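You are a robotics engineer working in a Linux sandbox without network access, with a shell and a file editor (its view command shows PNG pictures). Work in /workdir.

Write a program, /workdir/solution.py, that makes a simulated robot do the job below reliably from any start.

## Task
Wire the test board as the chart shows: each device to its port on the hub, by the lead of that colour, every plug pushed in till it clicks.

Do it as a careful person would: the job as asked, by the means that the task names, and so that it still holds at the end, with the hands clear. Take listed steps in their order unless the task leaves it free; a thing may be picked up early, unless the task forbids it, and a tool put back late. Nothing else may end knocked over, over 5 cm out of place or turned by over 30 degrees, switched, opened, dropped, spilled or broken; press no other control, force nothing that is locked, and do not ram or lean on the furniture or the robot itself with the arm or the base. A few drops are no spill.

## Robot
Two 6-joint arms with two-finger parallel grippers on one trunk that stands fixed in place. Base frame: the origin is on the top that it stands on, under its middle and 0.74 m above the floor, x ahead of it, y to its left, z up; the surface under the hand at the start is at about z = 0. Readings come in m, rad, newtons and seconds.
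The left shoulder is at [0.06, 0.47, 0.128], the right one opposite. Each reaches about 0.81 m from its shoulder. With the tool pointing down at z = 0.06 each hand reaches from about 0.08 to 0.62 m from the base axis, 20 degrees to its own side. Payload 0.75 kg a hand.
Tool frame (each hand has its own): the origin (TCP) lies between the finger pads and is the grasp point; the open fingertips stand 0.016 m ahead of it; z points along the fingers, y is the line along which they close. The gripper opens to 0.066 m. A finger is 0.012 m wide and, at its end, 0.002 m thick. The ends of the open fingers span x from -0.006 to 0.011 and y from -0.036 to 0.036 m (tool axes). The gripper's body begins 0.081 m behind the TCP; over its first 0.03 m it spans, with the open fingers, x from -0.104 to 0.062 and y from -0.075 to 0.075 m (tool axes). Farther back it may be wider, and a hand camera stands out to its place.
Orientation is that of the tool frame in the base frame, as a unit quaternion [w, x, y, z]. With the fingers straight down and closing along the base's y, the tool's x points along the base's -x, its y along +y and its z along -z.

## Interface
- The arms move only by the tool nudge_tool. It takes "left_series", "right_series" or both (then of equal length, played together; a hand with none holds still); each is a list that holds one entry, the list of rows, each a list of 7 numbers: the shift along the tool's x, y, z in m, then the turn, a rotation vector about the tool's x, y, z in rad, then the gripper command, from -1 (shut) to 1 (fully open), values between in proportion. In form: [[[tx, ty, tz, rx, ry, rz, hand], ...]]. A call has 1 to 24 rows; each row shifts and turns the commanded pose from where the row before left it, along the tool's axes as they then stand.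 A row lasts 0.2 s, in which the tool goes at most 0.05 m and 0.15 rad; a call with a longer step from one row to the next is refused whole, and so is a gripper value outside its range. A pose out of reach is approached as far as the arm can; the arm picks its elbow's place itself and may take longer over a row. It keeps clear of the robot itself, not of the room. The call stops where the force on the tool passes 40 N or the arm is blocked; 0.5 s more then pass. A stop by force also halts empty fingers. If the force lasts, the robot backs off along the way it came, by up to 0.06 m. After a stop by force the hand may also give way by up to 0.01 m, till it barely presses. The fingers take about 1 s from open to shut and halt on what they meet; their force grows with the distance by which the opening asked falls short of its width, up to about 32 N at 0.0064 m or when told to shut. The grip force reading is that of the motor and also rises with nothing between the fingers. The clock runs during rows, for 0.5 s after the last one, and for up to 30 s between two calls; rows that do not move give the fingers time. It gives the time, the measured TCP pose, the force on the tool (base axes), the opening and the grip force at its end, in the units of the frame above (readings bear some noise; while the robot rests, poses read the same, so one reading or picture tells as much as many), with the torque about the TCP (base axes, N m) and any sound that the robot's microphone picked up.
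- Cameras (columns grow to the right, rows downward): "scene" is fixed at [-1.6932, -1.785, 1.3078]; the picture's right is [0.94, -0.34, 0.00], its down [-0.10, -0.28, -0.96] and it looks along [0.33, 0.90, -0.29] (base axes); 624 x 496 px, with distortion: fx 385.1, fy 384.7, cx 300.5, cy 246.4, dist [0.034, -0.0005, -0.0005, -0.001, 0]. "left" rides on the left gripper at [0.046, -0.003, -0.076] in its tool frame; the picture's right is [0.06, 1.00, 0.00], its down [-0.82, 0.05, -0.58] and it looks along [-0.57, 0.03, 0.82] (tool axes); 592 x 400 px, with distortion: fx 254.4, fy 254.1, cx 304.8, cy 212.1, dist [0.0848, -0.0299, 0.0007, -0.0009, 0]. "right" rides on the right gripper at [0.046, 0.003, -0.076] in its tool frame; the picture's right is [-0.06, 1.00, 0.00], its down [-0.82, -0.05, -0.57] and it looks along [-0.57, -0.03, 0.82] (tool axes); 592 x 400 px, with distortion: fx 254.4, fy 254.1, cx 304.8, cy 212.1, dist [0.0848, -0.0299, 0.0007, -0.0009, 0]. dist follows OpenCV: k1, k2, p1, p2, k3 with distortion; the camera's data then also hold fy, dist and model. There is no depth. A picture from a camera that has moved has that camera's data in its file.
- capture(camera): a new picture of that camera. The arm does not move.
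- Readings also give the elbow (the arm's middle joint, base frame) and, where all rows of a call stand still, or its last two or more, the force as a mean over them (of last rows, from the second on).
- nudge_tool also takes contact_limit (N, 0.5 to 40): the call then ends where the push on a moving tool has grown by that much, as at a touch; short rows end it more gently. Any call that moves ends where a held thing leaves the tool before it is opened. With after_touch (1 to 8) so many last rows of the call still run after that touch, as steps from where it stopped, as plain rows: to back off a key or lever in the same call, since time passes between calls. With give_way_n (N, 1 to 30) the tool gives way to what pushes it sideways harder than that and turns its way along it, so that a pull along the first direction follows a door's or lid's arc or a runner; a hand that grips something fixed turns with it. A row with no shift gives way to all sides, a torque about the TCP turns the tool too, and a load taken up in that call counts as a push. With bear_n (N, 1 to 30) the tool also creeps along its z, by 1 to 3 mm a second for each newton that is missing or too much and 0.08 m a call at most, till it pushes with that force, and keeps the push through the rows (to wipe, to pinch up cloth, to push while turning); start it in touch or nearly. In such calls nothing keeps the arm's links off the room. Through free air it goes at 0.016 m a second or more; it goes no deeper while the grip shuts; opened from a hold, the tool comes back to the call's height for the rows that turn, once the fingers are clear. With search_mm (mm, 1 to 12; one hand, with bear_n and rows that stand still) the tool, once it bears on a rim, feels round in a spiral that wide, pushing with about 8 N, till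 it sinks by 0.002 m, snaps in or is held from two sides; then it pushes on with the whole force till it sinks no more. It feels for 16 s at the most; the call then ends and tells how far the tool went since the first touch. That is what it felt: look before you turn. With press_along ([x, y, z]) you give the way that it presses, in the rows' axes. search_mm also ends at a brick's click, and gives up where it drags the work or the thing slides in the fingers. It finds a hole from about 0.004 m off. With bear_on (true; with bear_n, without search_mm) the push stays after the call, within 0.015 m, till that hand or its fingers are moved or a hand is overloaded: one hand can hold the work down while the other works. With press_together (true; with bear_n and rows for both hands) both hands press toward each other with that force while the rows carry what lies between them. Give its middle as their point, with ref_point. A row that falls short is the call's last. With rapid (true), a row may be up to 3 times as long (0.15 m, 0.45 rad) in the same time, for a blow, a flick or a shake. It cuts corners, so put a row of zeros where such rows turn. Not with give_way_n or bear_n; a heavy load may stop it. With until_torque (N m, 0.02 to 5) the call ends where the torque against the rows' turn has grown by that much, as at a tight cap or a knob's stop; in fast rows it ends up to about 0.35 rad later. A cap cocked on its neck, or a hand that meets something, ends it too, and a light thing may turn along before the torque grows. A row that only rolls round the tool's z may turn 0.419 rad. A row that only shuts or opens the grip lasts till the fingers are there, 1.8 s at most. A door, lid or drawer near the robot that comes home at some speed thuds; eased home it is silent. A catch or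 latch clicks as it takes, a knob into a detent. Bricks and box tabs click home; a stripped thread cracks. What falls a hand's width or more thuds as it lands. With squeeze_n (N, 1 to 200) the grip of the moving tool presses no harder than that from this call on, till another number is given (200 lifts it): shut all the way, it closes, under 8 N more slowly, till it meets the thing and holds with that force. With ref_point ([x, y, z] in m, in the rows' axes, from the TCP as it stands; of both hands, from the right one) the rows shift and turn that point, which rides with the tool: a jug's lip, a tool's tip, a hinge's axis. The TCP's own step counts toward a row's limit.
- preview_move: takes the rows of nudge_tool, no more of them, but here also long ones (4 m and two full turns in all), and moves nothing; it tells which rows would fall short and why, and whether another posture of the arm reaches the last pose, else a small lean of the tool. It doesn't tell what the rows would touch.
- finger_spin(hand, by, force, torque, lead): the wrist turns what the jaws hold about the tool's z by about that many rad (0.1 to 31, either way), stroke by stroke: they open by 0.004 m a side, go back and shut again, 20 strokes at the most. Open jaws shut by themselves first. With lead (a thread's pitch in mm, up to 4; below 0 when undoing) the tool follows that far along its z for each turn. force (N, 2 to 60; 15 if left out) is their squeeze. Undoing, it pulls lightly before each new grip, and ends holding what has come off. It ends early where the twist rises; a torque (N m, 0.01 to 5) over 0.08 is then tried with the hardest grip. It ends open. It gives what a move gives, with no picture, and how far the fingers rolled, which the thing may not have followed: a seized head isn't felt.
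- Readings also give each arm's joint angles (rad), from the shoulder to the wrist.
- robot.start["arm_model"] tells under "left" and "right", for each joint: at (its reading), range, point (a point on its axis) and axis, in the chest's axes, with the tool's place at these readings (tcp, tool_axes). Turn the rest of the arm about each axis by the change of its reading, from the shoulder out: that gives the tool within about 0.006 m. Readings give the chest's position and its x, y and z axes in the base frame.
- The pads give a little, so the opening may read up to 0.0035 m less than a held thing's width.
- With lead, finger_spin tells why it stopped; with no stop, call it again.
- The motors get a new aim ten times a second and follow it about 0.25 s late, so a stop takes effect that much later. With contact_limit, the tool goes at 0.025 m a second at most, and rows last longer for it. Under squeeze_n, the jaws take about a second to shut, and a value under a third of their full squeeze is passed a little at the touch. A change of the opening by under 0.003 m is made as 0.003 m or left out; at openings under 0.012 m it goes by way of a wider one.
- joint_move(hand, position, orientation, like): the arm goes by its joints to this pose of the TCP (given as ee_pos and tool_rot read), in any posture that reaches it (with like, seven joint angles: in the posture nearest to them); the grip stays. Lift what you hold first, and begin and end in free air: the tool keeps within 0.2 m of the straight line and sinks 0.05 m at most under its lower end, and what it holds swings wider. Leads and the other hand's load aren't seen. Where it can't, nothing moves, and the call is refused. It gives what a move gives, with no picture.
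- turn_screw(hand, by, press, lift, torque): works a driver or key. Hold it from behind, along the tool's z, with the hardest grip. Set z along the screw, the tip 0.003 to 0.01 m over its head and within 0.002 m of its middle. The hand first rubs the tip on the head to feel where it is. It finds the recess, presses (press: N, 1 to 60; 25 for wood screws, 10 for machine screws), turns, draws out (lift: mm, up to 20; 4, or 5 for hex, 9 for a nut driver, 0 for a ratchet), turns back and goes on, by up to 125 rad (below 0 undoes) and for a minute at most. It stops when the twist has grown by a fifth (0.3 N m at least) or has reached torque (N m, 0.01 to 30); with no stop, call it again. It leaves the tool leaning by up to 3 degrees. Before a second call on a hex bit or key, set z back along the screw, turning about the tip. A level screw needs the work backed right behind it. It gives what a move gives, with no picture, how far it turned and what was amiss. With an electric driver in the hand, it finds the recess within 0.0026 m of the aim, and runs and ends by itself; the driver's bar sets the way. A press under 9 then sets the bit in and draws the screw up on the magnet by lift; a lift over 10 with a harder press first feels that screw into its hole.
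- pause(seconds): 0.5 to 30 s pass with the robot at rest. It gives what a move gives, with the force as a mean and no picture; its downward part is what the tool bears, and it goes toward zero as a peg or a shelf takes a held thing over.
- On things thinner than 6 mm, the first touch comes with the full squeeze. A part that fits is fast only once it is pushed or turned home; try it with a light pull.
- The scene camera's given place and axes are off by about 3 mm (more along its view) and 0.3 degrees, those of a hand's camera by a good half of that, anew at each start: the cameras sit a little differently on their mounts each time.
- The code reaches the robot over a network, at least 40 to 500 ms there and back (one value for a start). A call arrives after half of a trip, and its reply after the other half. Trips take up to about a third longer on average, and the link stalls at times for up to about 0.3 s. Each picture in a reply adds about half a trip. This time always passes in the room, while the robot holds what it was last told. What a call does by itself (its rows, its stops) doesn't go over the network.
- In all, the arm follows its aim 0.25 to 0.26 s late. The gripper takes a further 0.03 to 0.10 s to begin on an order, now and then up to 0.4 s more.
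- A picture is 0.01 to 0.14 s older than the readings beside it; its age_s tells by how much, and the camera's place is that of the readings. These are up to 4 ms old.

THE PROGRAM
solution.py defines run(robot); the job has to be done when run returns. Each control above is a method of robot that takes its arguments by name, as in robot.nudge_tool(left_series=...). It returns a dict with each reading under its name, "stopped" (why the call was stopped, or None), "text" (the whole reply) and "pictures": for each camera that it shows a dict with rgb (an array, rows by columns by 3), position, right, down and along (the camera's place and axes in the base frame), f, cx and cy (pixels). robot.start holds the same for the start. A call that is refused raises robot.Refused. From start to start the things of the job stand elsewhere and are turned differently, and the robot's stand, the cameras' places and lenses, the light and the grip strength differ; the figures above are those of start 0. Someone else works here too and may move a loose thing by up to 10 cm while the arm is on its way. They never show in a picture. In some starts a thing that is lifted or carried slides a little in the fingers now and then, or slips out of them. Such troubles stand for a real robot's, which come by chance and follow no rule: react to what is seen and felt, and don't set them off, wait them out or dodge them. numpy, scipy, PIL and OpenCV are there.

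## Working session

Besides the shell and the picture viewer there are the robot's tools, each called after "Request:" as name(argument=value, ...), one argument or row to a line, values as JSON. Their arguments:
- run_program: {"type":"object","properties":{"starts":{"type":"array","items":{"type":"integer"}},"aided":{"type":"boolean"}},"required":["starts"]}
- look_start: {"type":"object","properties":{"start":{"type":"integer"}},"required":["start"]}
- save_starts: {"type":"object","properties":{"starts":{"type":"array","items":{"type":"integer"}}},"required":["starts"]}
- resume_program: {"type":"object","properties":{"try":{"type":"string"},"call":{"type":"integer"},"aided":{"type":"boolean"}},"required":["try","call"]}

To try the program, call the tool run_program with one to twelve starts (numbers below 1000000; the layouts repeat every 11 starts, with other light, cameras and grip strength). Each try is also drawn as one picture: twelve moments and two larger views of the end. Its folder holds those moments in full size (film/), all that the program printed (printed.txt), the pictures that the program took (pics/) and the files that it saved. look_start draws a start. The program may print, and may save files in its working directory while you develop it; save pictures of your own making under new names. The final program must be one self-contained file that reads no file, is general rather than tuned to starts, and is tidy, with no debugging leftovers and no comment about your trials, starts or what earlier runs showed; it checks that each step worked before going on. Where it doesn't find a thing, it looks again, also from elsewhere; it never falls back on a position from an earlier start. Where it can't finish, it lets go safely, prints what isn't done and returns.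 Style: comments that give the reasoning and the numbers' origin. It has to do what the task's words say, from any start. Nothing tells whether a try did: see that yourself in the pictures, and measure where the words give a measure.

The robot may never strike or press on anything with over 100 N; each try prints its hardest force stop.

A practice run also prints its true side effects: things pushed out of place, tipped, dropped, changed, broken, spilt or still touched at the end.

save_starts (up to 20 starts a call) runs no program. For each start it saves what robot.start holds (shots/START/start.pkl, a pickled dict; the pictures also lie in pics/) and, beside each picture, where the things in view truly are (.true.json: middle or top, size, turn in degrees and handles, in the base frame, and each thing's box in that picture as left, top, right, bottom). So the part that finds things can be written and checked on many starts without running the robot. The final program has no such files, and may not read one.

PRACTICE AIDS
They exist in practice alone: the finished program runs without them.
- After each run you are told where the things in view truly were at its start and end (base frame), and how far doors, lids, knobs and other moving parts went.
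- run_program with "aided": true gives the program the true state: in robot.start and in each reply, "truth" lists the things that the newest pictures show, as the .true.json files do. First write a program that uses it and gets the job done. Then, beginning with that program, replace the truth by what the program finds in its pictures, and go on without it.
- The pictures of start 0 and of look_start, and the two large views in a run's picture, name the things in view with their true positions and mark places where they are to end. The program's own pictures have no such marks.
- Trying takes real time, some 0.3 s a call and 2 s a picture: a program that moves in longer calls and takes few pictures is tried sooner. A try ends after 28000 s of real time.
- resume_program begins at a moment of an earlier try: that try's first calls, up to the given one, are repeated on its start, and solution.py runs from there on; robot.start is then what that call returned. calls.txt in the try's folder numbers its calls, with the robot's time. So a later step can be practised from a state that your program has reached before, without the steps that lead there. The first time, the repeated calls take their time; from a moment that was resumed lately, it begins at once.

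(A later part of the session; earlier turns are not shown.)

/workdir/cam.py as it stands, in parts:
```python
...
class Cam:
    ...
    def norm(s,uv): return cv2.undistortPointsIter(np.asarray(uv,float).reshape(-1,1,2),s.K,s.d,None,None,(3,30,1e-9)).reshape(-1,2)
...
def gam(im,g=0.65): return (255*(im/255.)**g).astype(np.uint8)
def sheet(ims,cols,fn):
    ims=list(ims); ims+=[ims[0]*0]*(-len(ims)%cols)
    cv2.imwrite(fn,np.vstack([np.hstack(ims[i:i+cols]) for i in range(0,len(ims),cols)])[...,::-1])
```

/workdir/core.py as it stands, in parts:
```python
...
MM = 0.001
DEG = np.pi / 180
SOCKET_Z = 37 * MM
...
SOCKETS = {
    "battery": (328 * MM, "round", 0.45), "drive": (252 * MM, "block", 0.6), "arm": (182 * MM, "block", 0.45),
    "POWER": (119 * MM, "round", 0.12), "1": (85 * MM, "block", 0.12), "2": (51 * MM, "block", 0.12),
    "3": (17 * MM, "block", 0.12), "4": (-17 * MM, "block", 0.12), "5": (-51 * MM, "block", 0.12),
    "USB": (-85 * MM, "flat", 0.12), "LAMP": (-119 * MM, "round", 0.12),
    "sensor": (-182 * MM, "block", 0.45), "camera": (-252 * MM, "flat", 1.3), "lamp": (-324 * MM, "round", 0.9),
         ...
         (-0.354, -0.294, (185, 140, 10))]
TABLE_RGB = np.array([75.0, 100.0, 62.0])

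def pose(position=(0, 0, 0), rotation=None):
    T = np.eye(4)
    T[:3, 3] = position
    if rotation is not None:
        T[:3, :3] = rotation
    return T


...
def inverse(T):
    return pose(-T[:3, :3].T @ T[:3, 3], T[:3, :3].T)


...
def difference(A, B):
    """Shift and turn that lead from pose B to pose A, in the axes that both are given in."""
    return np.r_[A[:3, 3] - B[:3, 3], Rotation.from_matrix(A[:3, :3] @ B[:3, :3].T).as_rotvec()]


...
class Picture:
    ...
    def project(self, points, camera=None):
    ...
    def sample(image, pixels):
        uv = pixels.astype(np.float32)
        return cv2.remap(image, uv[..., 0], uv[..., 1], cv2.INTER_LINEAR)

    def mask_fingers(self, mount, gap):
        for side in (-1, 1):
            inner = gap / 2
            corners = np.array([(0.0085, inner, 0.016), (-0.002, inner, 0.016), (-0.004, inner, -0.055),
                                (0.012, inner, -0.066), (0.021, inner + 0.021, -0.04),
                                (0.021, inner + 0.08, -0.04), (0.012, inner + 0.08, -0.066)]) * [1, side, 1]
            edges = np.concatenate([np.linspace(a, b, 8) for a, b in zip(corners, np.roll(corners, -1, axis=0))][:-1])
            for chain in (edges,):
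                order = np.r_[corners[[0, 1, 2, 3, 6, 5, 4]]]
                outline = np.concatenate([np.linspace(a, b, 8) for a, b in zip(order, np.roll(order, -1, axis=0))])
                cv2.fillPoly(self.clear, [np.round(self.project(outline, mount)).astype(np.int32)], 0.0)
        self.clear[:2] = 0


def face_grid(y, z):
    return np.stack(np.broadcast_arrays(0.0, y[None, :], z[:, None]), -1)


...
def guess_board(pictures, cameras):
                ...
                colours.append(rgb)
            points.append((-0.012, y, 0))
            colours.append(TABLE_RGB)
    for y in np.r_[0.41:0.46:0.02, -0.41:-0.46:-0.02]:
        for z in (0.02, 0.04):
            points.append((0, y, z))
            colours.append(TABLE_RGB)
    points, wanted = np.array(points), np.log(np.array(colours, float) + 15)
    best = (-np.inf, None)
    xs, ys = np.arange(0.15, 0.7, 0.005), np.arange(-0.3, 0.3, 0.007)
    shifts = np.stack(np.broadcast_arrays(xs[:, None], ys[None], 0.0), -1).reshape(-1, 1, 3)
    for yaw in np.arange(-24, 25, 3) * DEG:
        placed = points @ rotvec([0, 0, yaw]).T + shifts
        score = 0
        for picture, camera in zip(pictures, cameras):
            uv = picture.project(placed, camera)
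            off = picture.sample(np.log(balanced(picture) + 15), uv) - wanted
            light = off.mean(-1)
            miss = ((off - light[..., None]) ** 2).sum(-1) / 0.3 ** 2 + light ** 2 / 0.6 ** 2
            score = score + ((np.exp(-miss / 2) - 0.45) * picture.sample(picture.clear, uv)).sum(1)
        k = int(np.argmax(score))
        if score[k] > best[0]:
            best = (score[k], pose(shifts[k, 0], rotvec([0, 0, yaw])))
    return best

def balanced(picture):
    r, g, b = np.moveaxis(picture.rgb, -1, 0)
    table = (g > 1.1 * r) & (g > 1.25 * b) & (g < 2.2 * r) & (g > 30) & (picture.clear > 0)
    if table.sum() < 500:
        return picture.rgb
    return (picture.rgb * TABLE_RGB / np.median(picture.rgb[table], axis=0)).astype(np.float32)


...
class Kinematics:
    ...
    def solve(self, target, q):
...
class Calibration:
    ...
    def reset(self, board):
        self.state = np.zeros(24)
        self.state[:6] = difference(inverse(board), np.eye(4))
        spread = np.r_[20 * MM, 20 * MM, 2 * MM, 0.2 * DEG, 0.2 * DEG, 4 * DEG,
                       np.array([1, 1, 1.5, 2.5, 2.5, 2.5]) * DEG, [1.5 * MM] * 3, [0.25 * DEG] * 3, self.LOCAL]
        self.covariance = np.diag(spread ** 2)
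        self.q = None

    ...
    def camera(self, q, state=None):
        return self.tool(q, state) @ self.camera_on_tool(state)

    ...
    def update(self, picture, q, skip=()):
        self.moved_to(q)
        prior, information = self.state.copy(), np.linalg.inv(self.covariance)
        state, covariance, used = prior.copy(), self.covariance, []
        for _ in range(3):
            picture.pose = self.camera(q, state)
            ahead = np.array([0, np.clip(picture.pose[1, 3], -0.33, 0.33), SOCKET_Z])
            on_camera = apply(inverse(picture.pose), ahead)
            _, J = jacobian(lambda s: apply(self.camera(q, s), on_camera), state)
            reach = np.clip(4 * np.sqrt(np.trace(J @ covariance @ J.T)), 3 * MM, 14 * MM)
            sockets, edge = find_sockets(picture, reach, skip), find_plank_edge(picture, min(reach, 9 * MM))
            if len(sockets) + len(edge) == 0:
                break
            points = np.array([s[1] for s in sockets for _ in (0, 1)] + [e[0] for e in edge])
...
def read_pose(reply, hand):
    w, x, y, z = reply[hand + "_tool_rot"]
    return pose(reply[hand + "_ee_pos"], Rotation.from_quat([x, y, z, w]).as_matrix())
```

Request:
run_program(
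  starts=[11,12,13,14,15,16,17,18,19,20,21],
  aided=true,
)

```text
start 11: the program ran to its end; ended at 14 s after 21 calls; force stops 0; side effects: none; picture: runs/006_start11/film.png
truly, at the start (base frame, m): red lead middle [0.204, 0.33, 0.003]; red plug middle [0.302, 0.359, 0.007], turned -91.0 degrees; red plug middle [0.3, 0.297, 0.007], turned -91.0 degrees; blue lead middle [0.206, 0.113, 0.003]; blue plug middle [0.3, 0.17, 0.007], turned -97.0 degrees; blue plug middle [0.292, 0.108, 0.007], turned -97.0 degrees; purple lead middle [0.117, -0.026, 0.003]; purple plug middle [0.219, -0.042, 0.007], turned -116.0 degrees; purple plug middle [0.192, -0.098, 0.007], turned -116.0 degrees; white lead middle [0.205, -0.144, 0.003]; white plug middle [0.284, -0.072, 0.007], turned -77.0 degrees; white plug middle [0.298, -0.132, 0.007], turned -77.0 degrees; orange lead middle [0.16, -0.324, 0.003]; orange plug middle [0.261, -0.329, 0.007], turned -111.0 degrees; orange plug middle [0.239, -0.387, 0.007], turned -111.0 degrees; wiring chart middle [0.577, -0.059, 0.133], turned -88.0 degrees
truly, at the end (base frame, m): red lead middle [0.204, 0.33, 0.003]; red plug middle [0.302, 0.359, 0.007], turned -91.0 degrees; red plug middle [0.3, 0.297, 0.007], turned -91.0 degrees; yellow plug middle [0.194, 0.136, 0.007], turned -77.0 degrees; blue lead middle [0.206, 0.113, 0.003]; blue plug middle [0.3, 0.17, 0.007], turned -97.0 degrees; blue plug middle [0.292, 0.108, 0.007], turned -97.0 degrees; purple lead middle [0.117, -0.026, 0.003]; purple plug middle [0.219, -0.042, 0.007], turned -116.0 degrees; purple plug middle [0.192, -0.098, 0.007], turned -116.0 degrees; white lead middle [0.205, -0.144, 0.003]; white plug middle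 [0.284, -0.072, 0.007], turned -77.0 degrees; white plug middle [0.298, -0.132, 0.007], turned -77.0 degrees; orange lead middle [0.16, -0.324, 0.003]; orange plug middle [0.261, -0.329, 0.007], turned -111.0 degrees; orange plug middle [0.239, -0.387, 0.007], turned -111.0 degrees

start 12: the program ran to its end; ended at 21 s after 21 calls; force stops 0; side effects: none; picture: runs/006_start12/film.png
truly, at the start (base frame, m): red lead middle [0.053, 0.274, 0.003]; yellow plug middle [0.127, 0.2, 0.007], turned -84.0 degrees; yellow plug middle [0.133, 0.139, 0.007], turned -84.0 degrees; blue plug middle [0.204, 0.149, 0.007], turned -119.0 degrees; blue plug middle [0.175, 0.094, 0.007], turned -119.0 degrees; purple lead middle [0.123, -0.039, 0.003]; purple plug middle [0.223, -0.017, 0.007], turned -95.0 degrees; purple plug middle [0.218, -0.079, 0.007], turned -95.0 degrees; white lead middle [0.052, -0.21, 0.003]; orange plug middle [0.214, -0.158, 0.007], turned -69.0 degrees; orange plug middle [0.236, -0.216, 0.007], turned -69.0 degrees; wiring chart middle [0.515, -0.134, 0.133], turned -91.0 degrees
truly, at the end (base frame, m): red lead middle [0.053, 0.274, 0.003]; yellow plug middle [0.127, 0.2, 0.007], turned -84.0 degrees; yellow plug middle [0.133, 0.139, 0.007], turned -84.0 degrees; blue plug middle [0.204, 0.149, 0.007], turned -119.0 degrees; blue plug middle [0.175, 0.094, 0.007], turned -119.0 degrees; purple lead middle [0.123, -0.039, 0.003]; purple plug middle [0.223, -0.017, 0.007], turned -95.0 degrees; purple plug middle [0.218, -0.079, 0.007], turned -95.0 degrees; white lead middle [0.052, -0.21, 0.003]; orange plug middle [0.214, -0.158, 0.007], turned -69.0 degrees; orange plug middle [0.236, -0.216, 0.007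], turned -69.0 degrees; wiring chart middle [0.515, -0.134, 0.133], turned -91.0 degrees

start 13: the program ran to its end; ended at 19 s after 21 calls; force stops 0; side effects: none; picture: runs/006_start13/film.png
truly, at the start (base frame, m): red lead middle [0.173, 0.322, 0.004]; red plug middle [0.277, 0.314, 0.007], turned -81.0 degrees; yellow lead middle [0.166, 0.284, 0.004]; yellow plug middle [0.267, 0.255, 0.007], turned -119.0 degrees; yellow plug middle [0.231, 0.208, 0.007], turned -122.0 degrees; blue lead middle [0.242, 0.178, 0.003]; blue plug middle [0.344, 0.213, 0.007], turned -116.0 degrees; blue plug middle [0.317, 0.157, 0.007], turned -116.0 degrees; purple lead middle [0.205, -0.047, 0.003]; purple plug middle [0.3, -0.007, 0.007], turned -85.0 degrees; purple plug middle [0.305, -0.069, 0.007], turned -85.0 degrees; white lead middle [0.174, -0.128, 0.003]; white plug middle [0.273, -0.105, 0.007], turned -94.0 degrees; white plug middle [0.268, -0.167, 0.007], turned -94.0 degrees; orange lead middle [0.185, -0.228, 0.003]; orange plug middle [0.285, -0.248, 0.007], turned -119.0 degrees
truly, at the end (base frame, m): red lead middle [0.173, 0.322, 0.004]; red plug middle [0.258, 0.374, 0.007], turned -77.0 degrees; red plug middle [0.277, 0.314, 0.007], turned -81.0 degrees; yellow lead middle [0.166, 0.284, 0.004]; yellow plug middle [0.267, 0.255, 0.007], turned -119.0 degrees; yellow plug middle [0.231, 0.208, 0.007], turned -122.0 degrees; blue lead middle [0.242, 0.178, 0.003]; blue plug middle [0.344, 0.213, 0.007], turned -116.0 degrees; blue plug middle [0.317, 0.157, 0.007], turned -116.0 degrees; purple lead middle [0.205, -0.047, 0.003]; purple plug middle [0.3, -0.007, 0.007], turned -85.0 degrees; purple plug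 middle [0.305, -0.069, 0.007], turned -85.0 degrees; white lead middle [0.174, -0.128, 0.003]; white plug middle [0.273, -0.105, 0.007], turned -94.0 degrees; white plug middle [0.268, -0.167, 0.007], turned -94.0 degrees; orange lead middle [0.185, -0.228, 0.003]

start 14: the program ran to its end; ended at 15 s after 21 calls; force stops 0; side effects: none; picture: runs/006_start14/film.png
truly, at the start (base frame, m): red lead middle [0.042, 0.211, 0.003]; red plug middle [0.137, 0.247, 0.007], turned -87.0 degrees; red plug middle [0.14, 0.185, 0.007], turned -87.0 degrees; yellow lead middle [0.13, 0.079, 0.003]; yellow plug middle [0.219, 0.131, 0.007], turned -77.0 degrees; yellow plug middle [0.233, 0.071, 0.007], turned -77.0 degrees; blue lead middle [0.121, -0.021, 0.003]; blue plug middle [0.215, 0.02, 0.007], turned -83.0 degrees; blue plug middle [0.223, -0.041, 0.007], turned -83.0 degrees; purple lead middle [0.125, -0.117, 0.003]; purple plug middle [0.228, -0.123, 0.007], turned -111.0 degrees; purple plug middle [0.206, -0.181, 0.007], turned -111.0 degrees; white lead middle [0.137, -0.307, 0.003]; white plug middle [0.231, -0.282, 0.007], turned -93.0 degrees; white plug middle [0.228, -0.344, 0.007], turned -93.0 degrees; orange lead middle [-0.026, -0.318, 0.003]
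truly, at the end (base frame, m): red lead middle [0.042, 0.211, 0.003]; red plug middle [0.137, 0.247, 0.007], turned -87.0 degrees; red plug middle [0.14, 0.185, 0.007], turned -87.0 degrees; yellow lead middle [0.13, 0.079, 0.003]; yellow plug middle [0.219, 0.131, 0.007], turned -77.0 degrees; yellow plug middle [0.233, 0.071, 0.007], turned -77.0 degrees; blue lead middle [0.121, -0.021, 0.003]; blue plug middle [0.215, 0.02, 0.007], turned -83.0 degrees; blue plug middle [0.223, -0.041, 0.007], turned -83.0 degrees; purple lead middle [0.125, -0.117, 0.003]; purple plug middle [0.228, -0.123, 0.007], turned -111.0 degrees; purple plug middle [0.206, -0.181, 0.007], turned -111.0 degrees; white lead middle [0.137, -0.307, 0.003]; white plug middle [0.231, -0.282, 0.007], turned -93.0 degrees; white plug middle [0.228, -0.344, 0.007], turned -93.0 degrees; orange lead middle [-0.026, -0.318, 0.003]

start 15: the program ran to its end; ended at 14 s after 21 calls; force stops 0; side effects: none; picture: runs/006_start15/film.png
truly, at the start (base frame, m): red lead middle [0.355, 0.307, 0.003]; red plug middle [0.456, 0.321, 0.007], turned -100.0 degrees; red plug middle [0.445, 0.26, 0.007], turned -100.0 degrees; yellow lead middle [0.255, 0.152, 0.003]; yellow plug middle [0.356, 0.175, 0.007], turned -95.0 degrees; yellow plug middle [0.351, 0.113, 0.007], turned -95.0 degrees; blue lead middle [0.249, -0.014, 0.004]; blue plug middle [0.348, 0.014, 0.007], turned -92.0 degrees; blue plug middle [0.347, -0.048, 0.007], turned -92.0 degrees; purple lead middle [0.35, -0.039, 0.003]; purple plug middle [0.448, -0.006, 0.007], turned -89.0 degrees; purple plug middle [0.449, -0.068, 0.007], turned -89.0 degrees; white lead middle [0.263, -0.172, 0.003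]; white plug middle [0.361, -0.198, 0.007], turned -123.0 degrees; white plug middle [0.328, -0.25, 0.007], turned -123.0 degrees; orange lead middle [0.281, -0.373, 0.003]
truly, at the end (base frame, m): red lead middle [0.355, 0.307, 0.003]; red plug middle [0.456, 0.321, 0.007], turned -100.0 degrees; red plug middle [0.445, 0.26, 0.007], turned -100.0 degrees; yellow lead middle [0.255, 0.152, 0.003]; yellow plug middle [0.356, 0.175, 0.007], turned -95.0 degrees; yellow plug middle [0.351, 0.113, 0.007], turned -95.0 degrees; blue lead middle [0.249, -0.014, 0.004]; blue plug middle [0.348, 0.014, 0.007], turned -92.0 degrees; blue plug middle [0.347, -0.048, 0.007], turned -92.0 degrees; purple lead middle [0.35, -0.039, 0.003]; purple plug middle [0.448, -0.006, 0.007], turned -89.0 degrees; purple plug middle [0.449, -0.068, 0.007], turned -89.0 degrees; white lead middle [0.263, -0.172, 0.003]; white plug middle [0.361, -0.198, 0.007], turned -123.0 degrees; white plug middle [0.328, -0.25, 0.007], turned -123.0 degrees; orange lead middle [0.281, -0.373, 0.003]

start 16: the program ran to its end; ended at 22 s after 21 calls; force stops 0; side effects: none; picture: runs/006_start16/film.png
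truly, at the start (base frame, m): red lead middle [0.137, 0.321, 0.003]; red plug middle [0.221, 0.378, 0.007], turned -74.0 degrees; red plug middle [0.238, 0.318, 0.007], turned -74.0 degrees; yellow lead middle [0.158, 0.205, 0.003]; yellow plug middle [0.25, 0.251, 0.007], turned -81.0 degrees; yellow plug middle [0.26, 0.19, 0.007], turned -81.0 degrees; blue lead middle [0.155, 0.083, 0.003]; blue plug middle [0.25, 0.121, 0.007], turned -85.0 degrees; blue plug middle [0.255, 0.059, 0.007], turned -85.0 degrees; purple lead middle [0.12, -0.039, 0.003]; purple plug middle [0.219, -0.011, 0.007], turned -92.0 degrees; purple plug middle [0.218, -0.073, 0.007], turned -92.0 degrees; white lead middle [0.155, -0.172, 0.003]; white plug middle [0.245, -0.123, 0.007], turned -79.0 degrees; white plug middle [0.256, -0.184, 0.007], turned -79.0 degrees; orange lead middle [0.137, -0.288, 0.003]
truly, at the end (base frame, m): red lead middle [0.137, 0.321, 0.003]; red plug middle [0.221, 0.378, 0.007], turned -74.0 degrees; red plug middle [0.238, 0.318, 0.007], turned -74.0 degrees; yellow lead middle [0.158, 0.205, 0.003]; yellow plug middle [0.25, 0.251, 0.007], turned -81.0 degrees; yellow plug middle [0.26, 0.19, 0.007], turned -81.0 degrees; blue lead middle [0.155, 0.083, 0.003]; blue plug middle [0.25, 0.121, 0.007], turned -85.0 degrees; blue plug middle [0.255, 0.059, 0.007], turned -85.0 degrees; purple lead middle [0.12, -0.039, 0.003]; purple plug middle [0.219, -0.011, 0.007], turned -92.0 degrees; purple plug middle [0.218, -0.073, 0.007], turned -92.0 degrees; white lead middle [0.155, -0.172, 0.003]; white plug middle [0.245, -0.123, 0.007], turned -79.0 degrees; white plug middle [0.256, -0.184, 0.007], turned -79.0 degrees; orange lead middle [0.137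, -0.288, 0.003]

start 17: the program ran to its end; ended at 17 s after 21 calls; force stops 0; side effects: none; picture: runs/006_start17/film.png
truly, at the start (base frame, m): red lead middle [0.341, 0.274, 0.003]; red plug middle [0.428, 0.326, 0.007], turned -77.0 degrees; red plug middle [0.443, 0.266, 0.007], turned -77.0 degrees; yellow lead middle [0.338, 0.165, 0.003]; yellow plug middle [0.441, 0.179, 0.007], turned -100.0 degrees; yellow plug middle [0.43, 0.118, 0.007], turned -100.0 degrees; blue lead middle [0.333, -0.015, 0.003]; blue plug middle [0.411, 0.054, 0.007], turned -66.0 degrees; blue plug middle [0.436, -0.003, 0.007], turned -66.0 degrees; purple lead middle [0.268, -0.125, 0.003]; purple plug middle [0.367, -0.097, 0.007], turned -92.0 degrees; purple plug middle [0.365, -0.159, 0.007], turned -92.0 degrees; white lead middle [0.332, -0.198, 0.003]; white plug middle [0.437, -0.202, 0.007], turned -117.0 degrees; white plug middle [0.409, -0.258, 0.007], turned -117.0 degrees; orange lead middle [0.311, -0.382, 0.003]
truly, at the end (base frame, m): red lead middle [0.341, 0.274, 0.003]; red plug middle [0.428, 0.326, 0.007], turned -77.0 degrees; red plug middle [0.443, 0.266, 0.007], turned -77.0 degrees; yellow lead middle [0.338, 0.165, 0.003]; yellow plug middle [0.441, 0.179, 0.007], turned -100.0 degrees; yellow plug middle [0.43, 0.118, 0.007], turned -100.0 degrees; blue lead middle [0.333, -0.015, 0.003]; blue plug middle [0.411, 0.054, 0.007], turned -66.0 degrees; purple lead middle [0.268, -0.125, 0.003]; purple plug middle [0.367, -0.097, 0.007], turned -92.0 degrees; purple plug middle [0.365, -0.159, 0.007], turned -92.0 degrees; white lead middle [0.332, -0.198, 0.003]; white plug middle [0.437, -0.202, 0.007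], turned -117.0 degrees; white plug middle [0.409, -0.258, 0.007], turned -117.0 degrees; orange lead middle [0.311, -0.382, 0.003]; orange plug middle [0.402, -0.336, 0.007], turned -81.0 degrees

start 18: the program ran to its end; ended at 14 s after 21 calls; force stops 0; side effects: none; picture: runs/006_start18/film.png
truly, at the start (base frame, m): red lead middle [0.114, 0.252, 0.003]; red plug middle [0.194, 0.315, 0.007], turned -70.0 degrees; red plug middle [0.215, 0.257, 0.007], turned -70.0 degrees; yellow lead middle [0.072, 0.154, 0.003]; yellow plug middle [0.164, 0.199, 0.007], turned -81.0 degrees; yellow plug middle [0.174, 0.138, 0.007], turned -81.0 degrees; blue lead middle [0.137, 0.054, 0.003]; blue plug middle [0.236, 0.083, 0.007], turned -91.0 degrees; blue plug middle [0.236, 0.021, 0.007], turned -91.0 degrees; purple lead middle [0.187, -0.055, 0.003]; purple plug middle [0.287, -0.029, 0.007], turned -93.0 degrees; purple plug middle [0.284, -0.091, 0.007], turned -93.0 degrees; white lead middle [0.081, -0.233, 0.003]; white plug middle [0.151, -0.159, 0.007], turned -62.0 degrees; white plug middle [0.181, -0.213, 0.007], turned -62.0 degrees; orange lead middle [0.127, -0.245, 0.004]
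truly, at the end (base frame, m): red lead middle [0.114, 0.252, 0.003]; red plug middle [0.194, 0.315, 0.007], turned -70.0 degrees; red plug middle [0.215, 0.257, 0.007], turned -70.0 degrees; yellow lead middle [0.072, 0.154, 0.003]; yellow plug middle [0.164, 0.199, 0.007], turned -81.0 degrees; yellow plug middle [0.174, 0.138, 0.007], turned -81.0 degrees; blue lead middle [0.137, 0.054, 0.003]; blue plug middle [0.236, 0.083, 0.007], turned -91.0 degrees; blue plug middle [0.236, 0.021, 0.007], turned -91.0 degrees; purple lead middle [0.187, -0.055, 0.003]; purple plug middle [0.287, -0.029, 0.007], turned -93.0 degrees; purple plug middle [0.284, -0.091, 0.007], turned -93.0 degrees; white lead middle [0.081, -0.233, 0.003]; white plug middle [0.151, -0.159, 0.007], turned -62.0 degrees; white plug middle [0.181, -0.213, 0.007], turned -62.0 degrees; orange lead middle [0.127, -0.245, 0.004]

start 19: the program ran to its end; ended at 17 s after 21 calls; force stops 0; side effects: none; picture: runs/006_start19/film.png
truly, at the start (base frame, m): red lead middle [0.253, 0.33, 0.003]; red plug middle [0.353, 0.346, 0.007], turned -99.0 degrees; red plug middle [0.344, 0.284, 0.007], turned -99.0 degrees; yellow plug middle [0.248, 0.199, 0.007], turned -109.0 degrees; yellow plug middle [0.227, 0.14, 0.007], turned -109.0 degrees; blue lead middle [0.195, 0.042, 0.003]; blue plug middle [0.295, 0.068, 0.007], turned -93.0 degrees; blue plug middle [0.292, 0.006, 0.007], turned -92.0 degrees; purple lead middle [0.228, -0.052, 0.003]; purple plug middle [0.331, -0.041, 0.007], turned -102.0 degrees; purple plug middle [0.318, -0.102, 0.007], turned -102.0 degrees; white lead middle [0.142, -0.172, 0.003]; orange lead middle [0.23, -0.228, 0.003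]; orange plug middle [0.336, -0.212, 0.007], turned -121.0 degrees; orange plug middle [0.304, -0.265, 0.007], turned -121.0 degrees; wiring chart middle [0.641, 0.041, 0.133], turned -90.0 degrees
truly, at the end (base frame, m): red lead middle [0.253, 0.33, 0.003]; red plug middle [0.353, 0.346, 0.007], turned -99.0 degrees; red plug middle [0.344, 0.284, 0.007], turned -99.0 degrees; yellow lead middle [0.145, 0.202, 0.003]; yellow plug middle [0.248, 0.199, 0.007], turned -109.0 degrees; yellow plug middle [0.227, 0.14, 0.007], turned -109.0 degrees; blue lead middle [0.195, 0.042, 0.003]; blue plug middle [0.295, 0.068, 0.007], turned -93.0 degrees; blue plug middle [0.292, 0.006, 0.007], turned -92.0 degrees; purple lead middle [0.228, -0.052, 0.003]; purple plug middle [0.331, -0.041, 0.007], turned -102.0 degrees; purple plug middle [0.318, -0.102, 0.007], turned -102.0 degrees; white lead middle [0.142, -0.172, 0.003]; white plug middle [0.238, -0.139, 0.007], turned -88.0 degrees; white plug middle [0.24, -0.201, 0.007], turned -88.0 degrees; orange lead middle [0.23, -0.228, 0.003]

start 20: the program ran to its end; ended at 16 s after 21 calls; force stops 0; side effects: none; picture: runs/006_start20/film.png
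truly, at the start (base frame, m): red lead middle [0.283, 0.356, 0.003]; red plug middle [0.376, 0.397, 0.007], turned -85.0 degrees; red plug middle [0.382, 0.335, 0.007], turned -84.0 degrees; yellow lead middle [0.226, 0.167, 0.003]; yellow plug middle [0.327, 0.19, 0.007], turned -95.0 degrees; yellow plug middle [0.322, 0.128, 0.007], turned -95.0 degrees; blue lead middle [0.298, 0.151, 0.004]; blue plug middle [0.401, 0.165, 0.007], turned -101.0 degrees; blue plug middle [0.389, 0.104, 0.007], turned -101.0 degrees; purple lead middle [0.234, -0.038, 0.003]; purple plug middle [0.337, -0.03, 0.007], turned -103.0 degrees; purple plug middle [0.324, -0.09, 0.007], turned -103.0 degrees; white lead middle [0.252, -0.212, 0.003]; white plug middle [0.339, -0.16, 0.007], turned -77.0 degrees; white plug middle [0.353, -0.22, 0.007], turned -77.0 degrees; orange lead middle [0.303, -0.396, 0.003]
truly, at the end (base frame, m): red lead middle [0.283, 0.356, 0.003]; red plug middle [0.376, 0.397, 0.007], turned -85.0 degrees; yellow lead middle [0.226, 0.167, 0.003]; yellow plug middle [0.327, 0.19, 0.007], turned -95.0 degrees; yellow plug middle [0.322, 0.128, 0.007], turned -95.0 degrees; blue lead middle [0.298, 0.151, 0.004]; blue plug middle [0.401, 0.165, 0.007], turned -101.0 degrees; blue plug middle [0.389, 0.104, 0.007], turned -101.0 degrees; purple lead middle [0.234, -0.038, 0.003]; purple plug middle [0.337, -0.03, 0.007], turned -103.0 degrees; purple plug middle [0.324, -0.09, 0.007], turned -103.0 degrees; white lead middle [0.252, -0.212, 0.003]; white plug middle [0.339, -0.16, 0.007], turned -77.0 degrees; white plug middle [0.353, -0.22, 0.007], turned -77.0 degrees; orange lead middle [0.303, -0.396, 0.003]; orange plug middle [0.405, -0.388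, 0.007], turned -67.0 degrees

start 21: the program ran to its end; ended at 19 s after 21 calls; force stops 0; side effects: none; picture: runs/006_start21/film.png
truly, at the start (base frame, m): red lead middle [0.205, 0.238, 0.003]; yellow lead middle [0.191, 0.107, 0.003]; yellow plug middle [0.293, 0.124, 0.007], turned -98.0 degrees; yellow plug middle [0.285, 0.063, 0.007], turned -97.0 degrees; blue lead middle [0.17, -0.009, 0.003]; blue plug middle [0.27, 0.018, 0.007], turned -92.0 degrees; blue plug middle [0.267, -0.044, 0.007], turned -92.0 degrees; purple lead middle [0.222, -0.128, 0.003]; purple plug middle [0.317, -0.089, 0.007], turned -86.0 degrees; purple plug middle [0.322, -0.151, 0.007], turned -86.0 degrees; white lead middle [0.259, -0.257, 0.003]; white plug middle [0.357, -0.23, 0.007], turned -93.0 degrees; white plug middle [0.354, -0.292, 0.007], turned -93.0 degrees; orange lead middle [0.266, -0.513, 0.003]; orange plug middle [0.344, -0.448, 0.007], turned -68.0 degrees; orange plug middle [0.368, -0.505, 0.007], turned -68.0 degrees
truly, at the end (base frame, m): red lead middle [0.205, 0.238, 0.003]; red plug middle [0.307, 0.247, 0.007], turned -103.0 degrees; red plug middle [0.293, 0.187, 0.007], turned -103.0 degrees; yellow lead middle [0.191, 0.107, 0.003]; yellow plug middle [0.293, 0.124, 0.007], turned -98.0 degrees; yellow plug middle [0.285, 0.063, 0.007], turned -97.0 degrees; blue lead middle [0.17, -0.009, 0.003]; blue plug middle [0.27, 0.018, 0.007], turned -92.0 degrees; blue plug middle [0.267, -0.044, 0.007], turned -92.0 degrees; purple lead middle [0.222, -0.128, 0.003]; purple plug middle [0.317, -0.089, 0.007], turned -86.0 degrees; purple plug middle [0.322, -0.151, 0.007], turned -86.0 degrees; white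 lead middle [0.259, -0.257, 0.003]; white plug middle [0.357, -0.23, 0.007], turned -93.0 degrees; white plug middle [0.354, -0.292, 0.007], turned -93.0 degrees; orange lead middle [0.266, -0.513, 0.003]
```

```bash
cd /workdir; python3 - <<'EOF'
s=open('core.py').read()
a=s.index("    def mask_fingers"); b=s.index("def face_grid")
s=s[:a]+'''    def mask_fingers(self, mount, gap):
        for side in (-1, 1):
            corners = (FINGER_OUTLINE + [0, gap / 2, 0]) * [1, side, 1]
            outline = np.concatenate([np.linspace(a, b, 8) for a, b in zip(corners, np.roll(corners, -1, axis=0))])
            cv2.fillPoly(self.clear, [np.round(self.project(outline, mount)).astype(np.int32)], 0.0)
        self.clear[:2] = 0


'''+s[b:]
s=s.replace("TABLE_RGB = np","FINGER_OUTLINE = np.array([(9, 0, 16), (-2, 0, 16), (-10, 0, -50), (-10, 0, -66), (10, 80, -66), (21, 80, -40), (21, 21, -40)]) * MM\nTABLE_RGB = np",1)
s=s.replace("            off = picture.sample(np.log(balanced(picture) + 15), uv) - wanted","            off = picture.sample(image, uv) - wanted").replace("for picture, camera in zip(pictures, cameras):","for picture, camera, image in zip(pictures, cameras, images):").replace("    best = (-np.inf, None)\n","    images = [np.log(balanced(p) + 15) for p in pictures]\n    best = (-np.inf, None)\n")
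s=s.replace("np.arange(0.15, 0.7, 0.005), np.arange(-0.3, 0.3, 0.007)","np.arange(0.15, 0.7, 0.007), np.arange(-0.3, 0.3, 0.008)")
s=s.replace("        for _ in range(3):\n            picture.pose","        for _ in range(4):\n            picture.pose")
open('core.py','w').write(s)
EOF
cat > t2.py <<'EOF'
import pickle,time,sys,warnings; warnings.simplefilter('ignore')
from core import *
from cam import sheet,gam
np.set_printoptions(precision=1, suppress=True, linewidth=170)
ims=[];OUT={}
for s in range(11,22):
  D=pickle.load(open(f'runs/006_start{s}/log.pkl','rb'));L=D['log'];st=D['start']
  for h in ('left','right'):
    K=Kinematics(st['arm_model'][h],pose(st['chest position']))
    mount=inverse(read_pose(st,h))@Picture(st['pictures'][h]).reading
    cal=Calibration(K,mount); first=True; line=''; rec=[]
    for i,e in enumerate(L):
        if e['hand']!=h: continue
        p=Picture(e['pic']); p.mask_fingers(mount,e['last'][h+'_finger_gap'])
        q=K.solve(p.reading@inverse(mount),np.array(e['last'][h+'_joint angles'])[K.JOINTS])
        if first:
            sc,B=guess_board([p],[p.reading]); line+='%.0f '%sc; cal.reset(B)
        pr=cal.camera(q); u=cal.update(p,q); S,E,r,w=cal.debug
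        d=difference(p.pose,pr); line+=' %d/%d/%d:%.1f'%(len(u),len(S),len(E),1000*np.linalg.norm(d[:3]))
        rec.append((i,q,S,E,w))
        if first:
            im=gam(e['pic']['rgb'])
            for x in S: cv2.circle(im,tuple(np.int32(x[2].round())),2,(255,0,255),-1)
            for x in SOCKETS.values(): cv2.circle(im,tuple(np.int32(p.project([0,x[0],SOCKET_Z]).round())),6,(255,255,0),1)
            ims.append(im[:200][::-1,::-1])
        first=False
    print(s,h[0],line,cal.state[:3]*1000,cal.state[5:12]/DEG); OUT[s,h]=(cal,rec)
sheet(ims[:12],2,'v/a.png');sheet(ims[12:],2,'v/b.png')
pickle.dump(OUT,open('cal.pkl','wb'))
EOF
time python3 t2.py
```

```text
11 l 26  8/9/19:14.7 5/6/14:0.8 9/10/19:3.2 0/2/8:1.0 3/3/6:0.7 2/3/8:0.3 2/2/4:0.5 [-329.7    0.6   -3.1] [-0.   0.  -0.2  0.4  0.8  3.  -0.3]
11 r 24  10/10/20:15.3 7/7/15:3.2 11/11/21:1.3 4/4/11:2.6 3/3/8:0.7 3/3/10:0.3 5/5/4:0.6 [-340.3   -0.    -3.4] [-0.1  0.6  0.5 -0.2 -1.3  0.7  2.4]Traceback (most recent call last):
  File "/workdir/t2.py", line 18, in <module>
    pr=cal.camera(q); u=cal.update(p,q); S,E,r,w=cal.debug
                                                 ^^^^^^^^^
AttributeError: 'Calibration' object has no attribute 'debug'

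real	0m18.495s
user	0m16.363s
sys	0m2.990s
```

View /workdir/v/a.png

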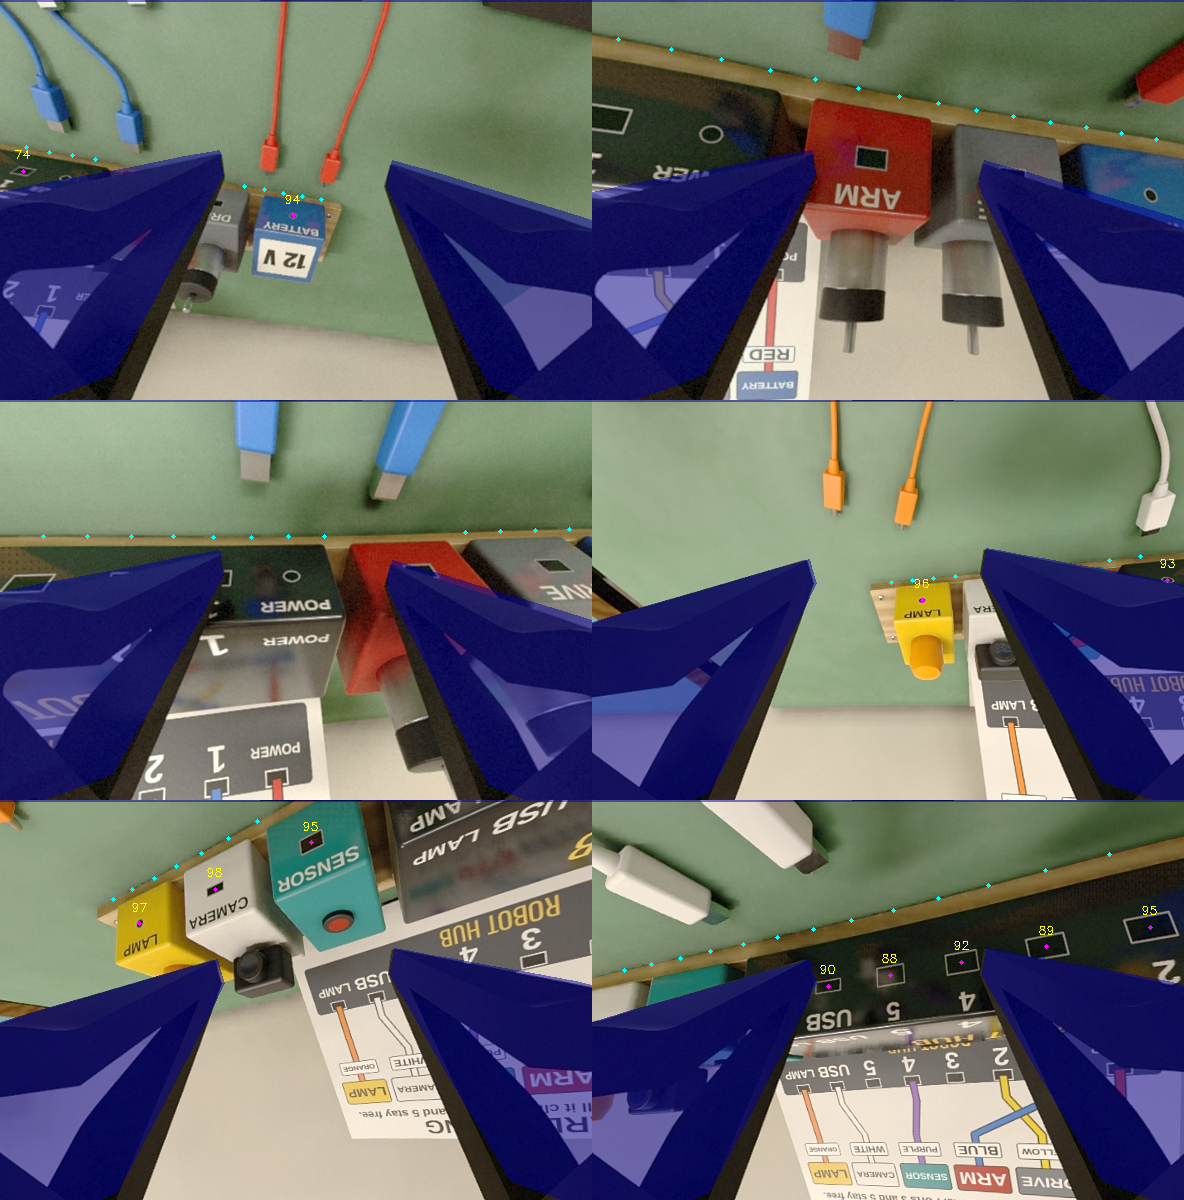

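```bash
cd /workdir; python3 -c "
from cam import *
ims=[]
for s in (12,15):
    L=pickle.load(open(f'runs/006_start{s}/log.pkl','rb'))['log']
    ims+=[L[i]['pic']['rgb'][::-1,::-1] for i in (0,1,4,5)]
sheet(ims,2,'v/a.png')
"
```

```text
(no output)
```

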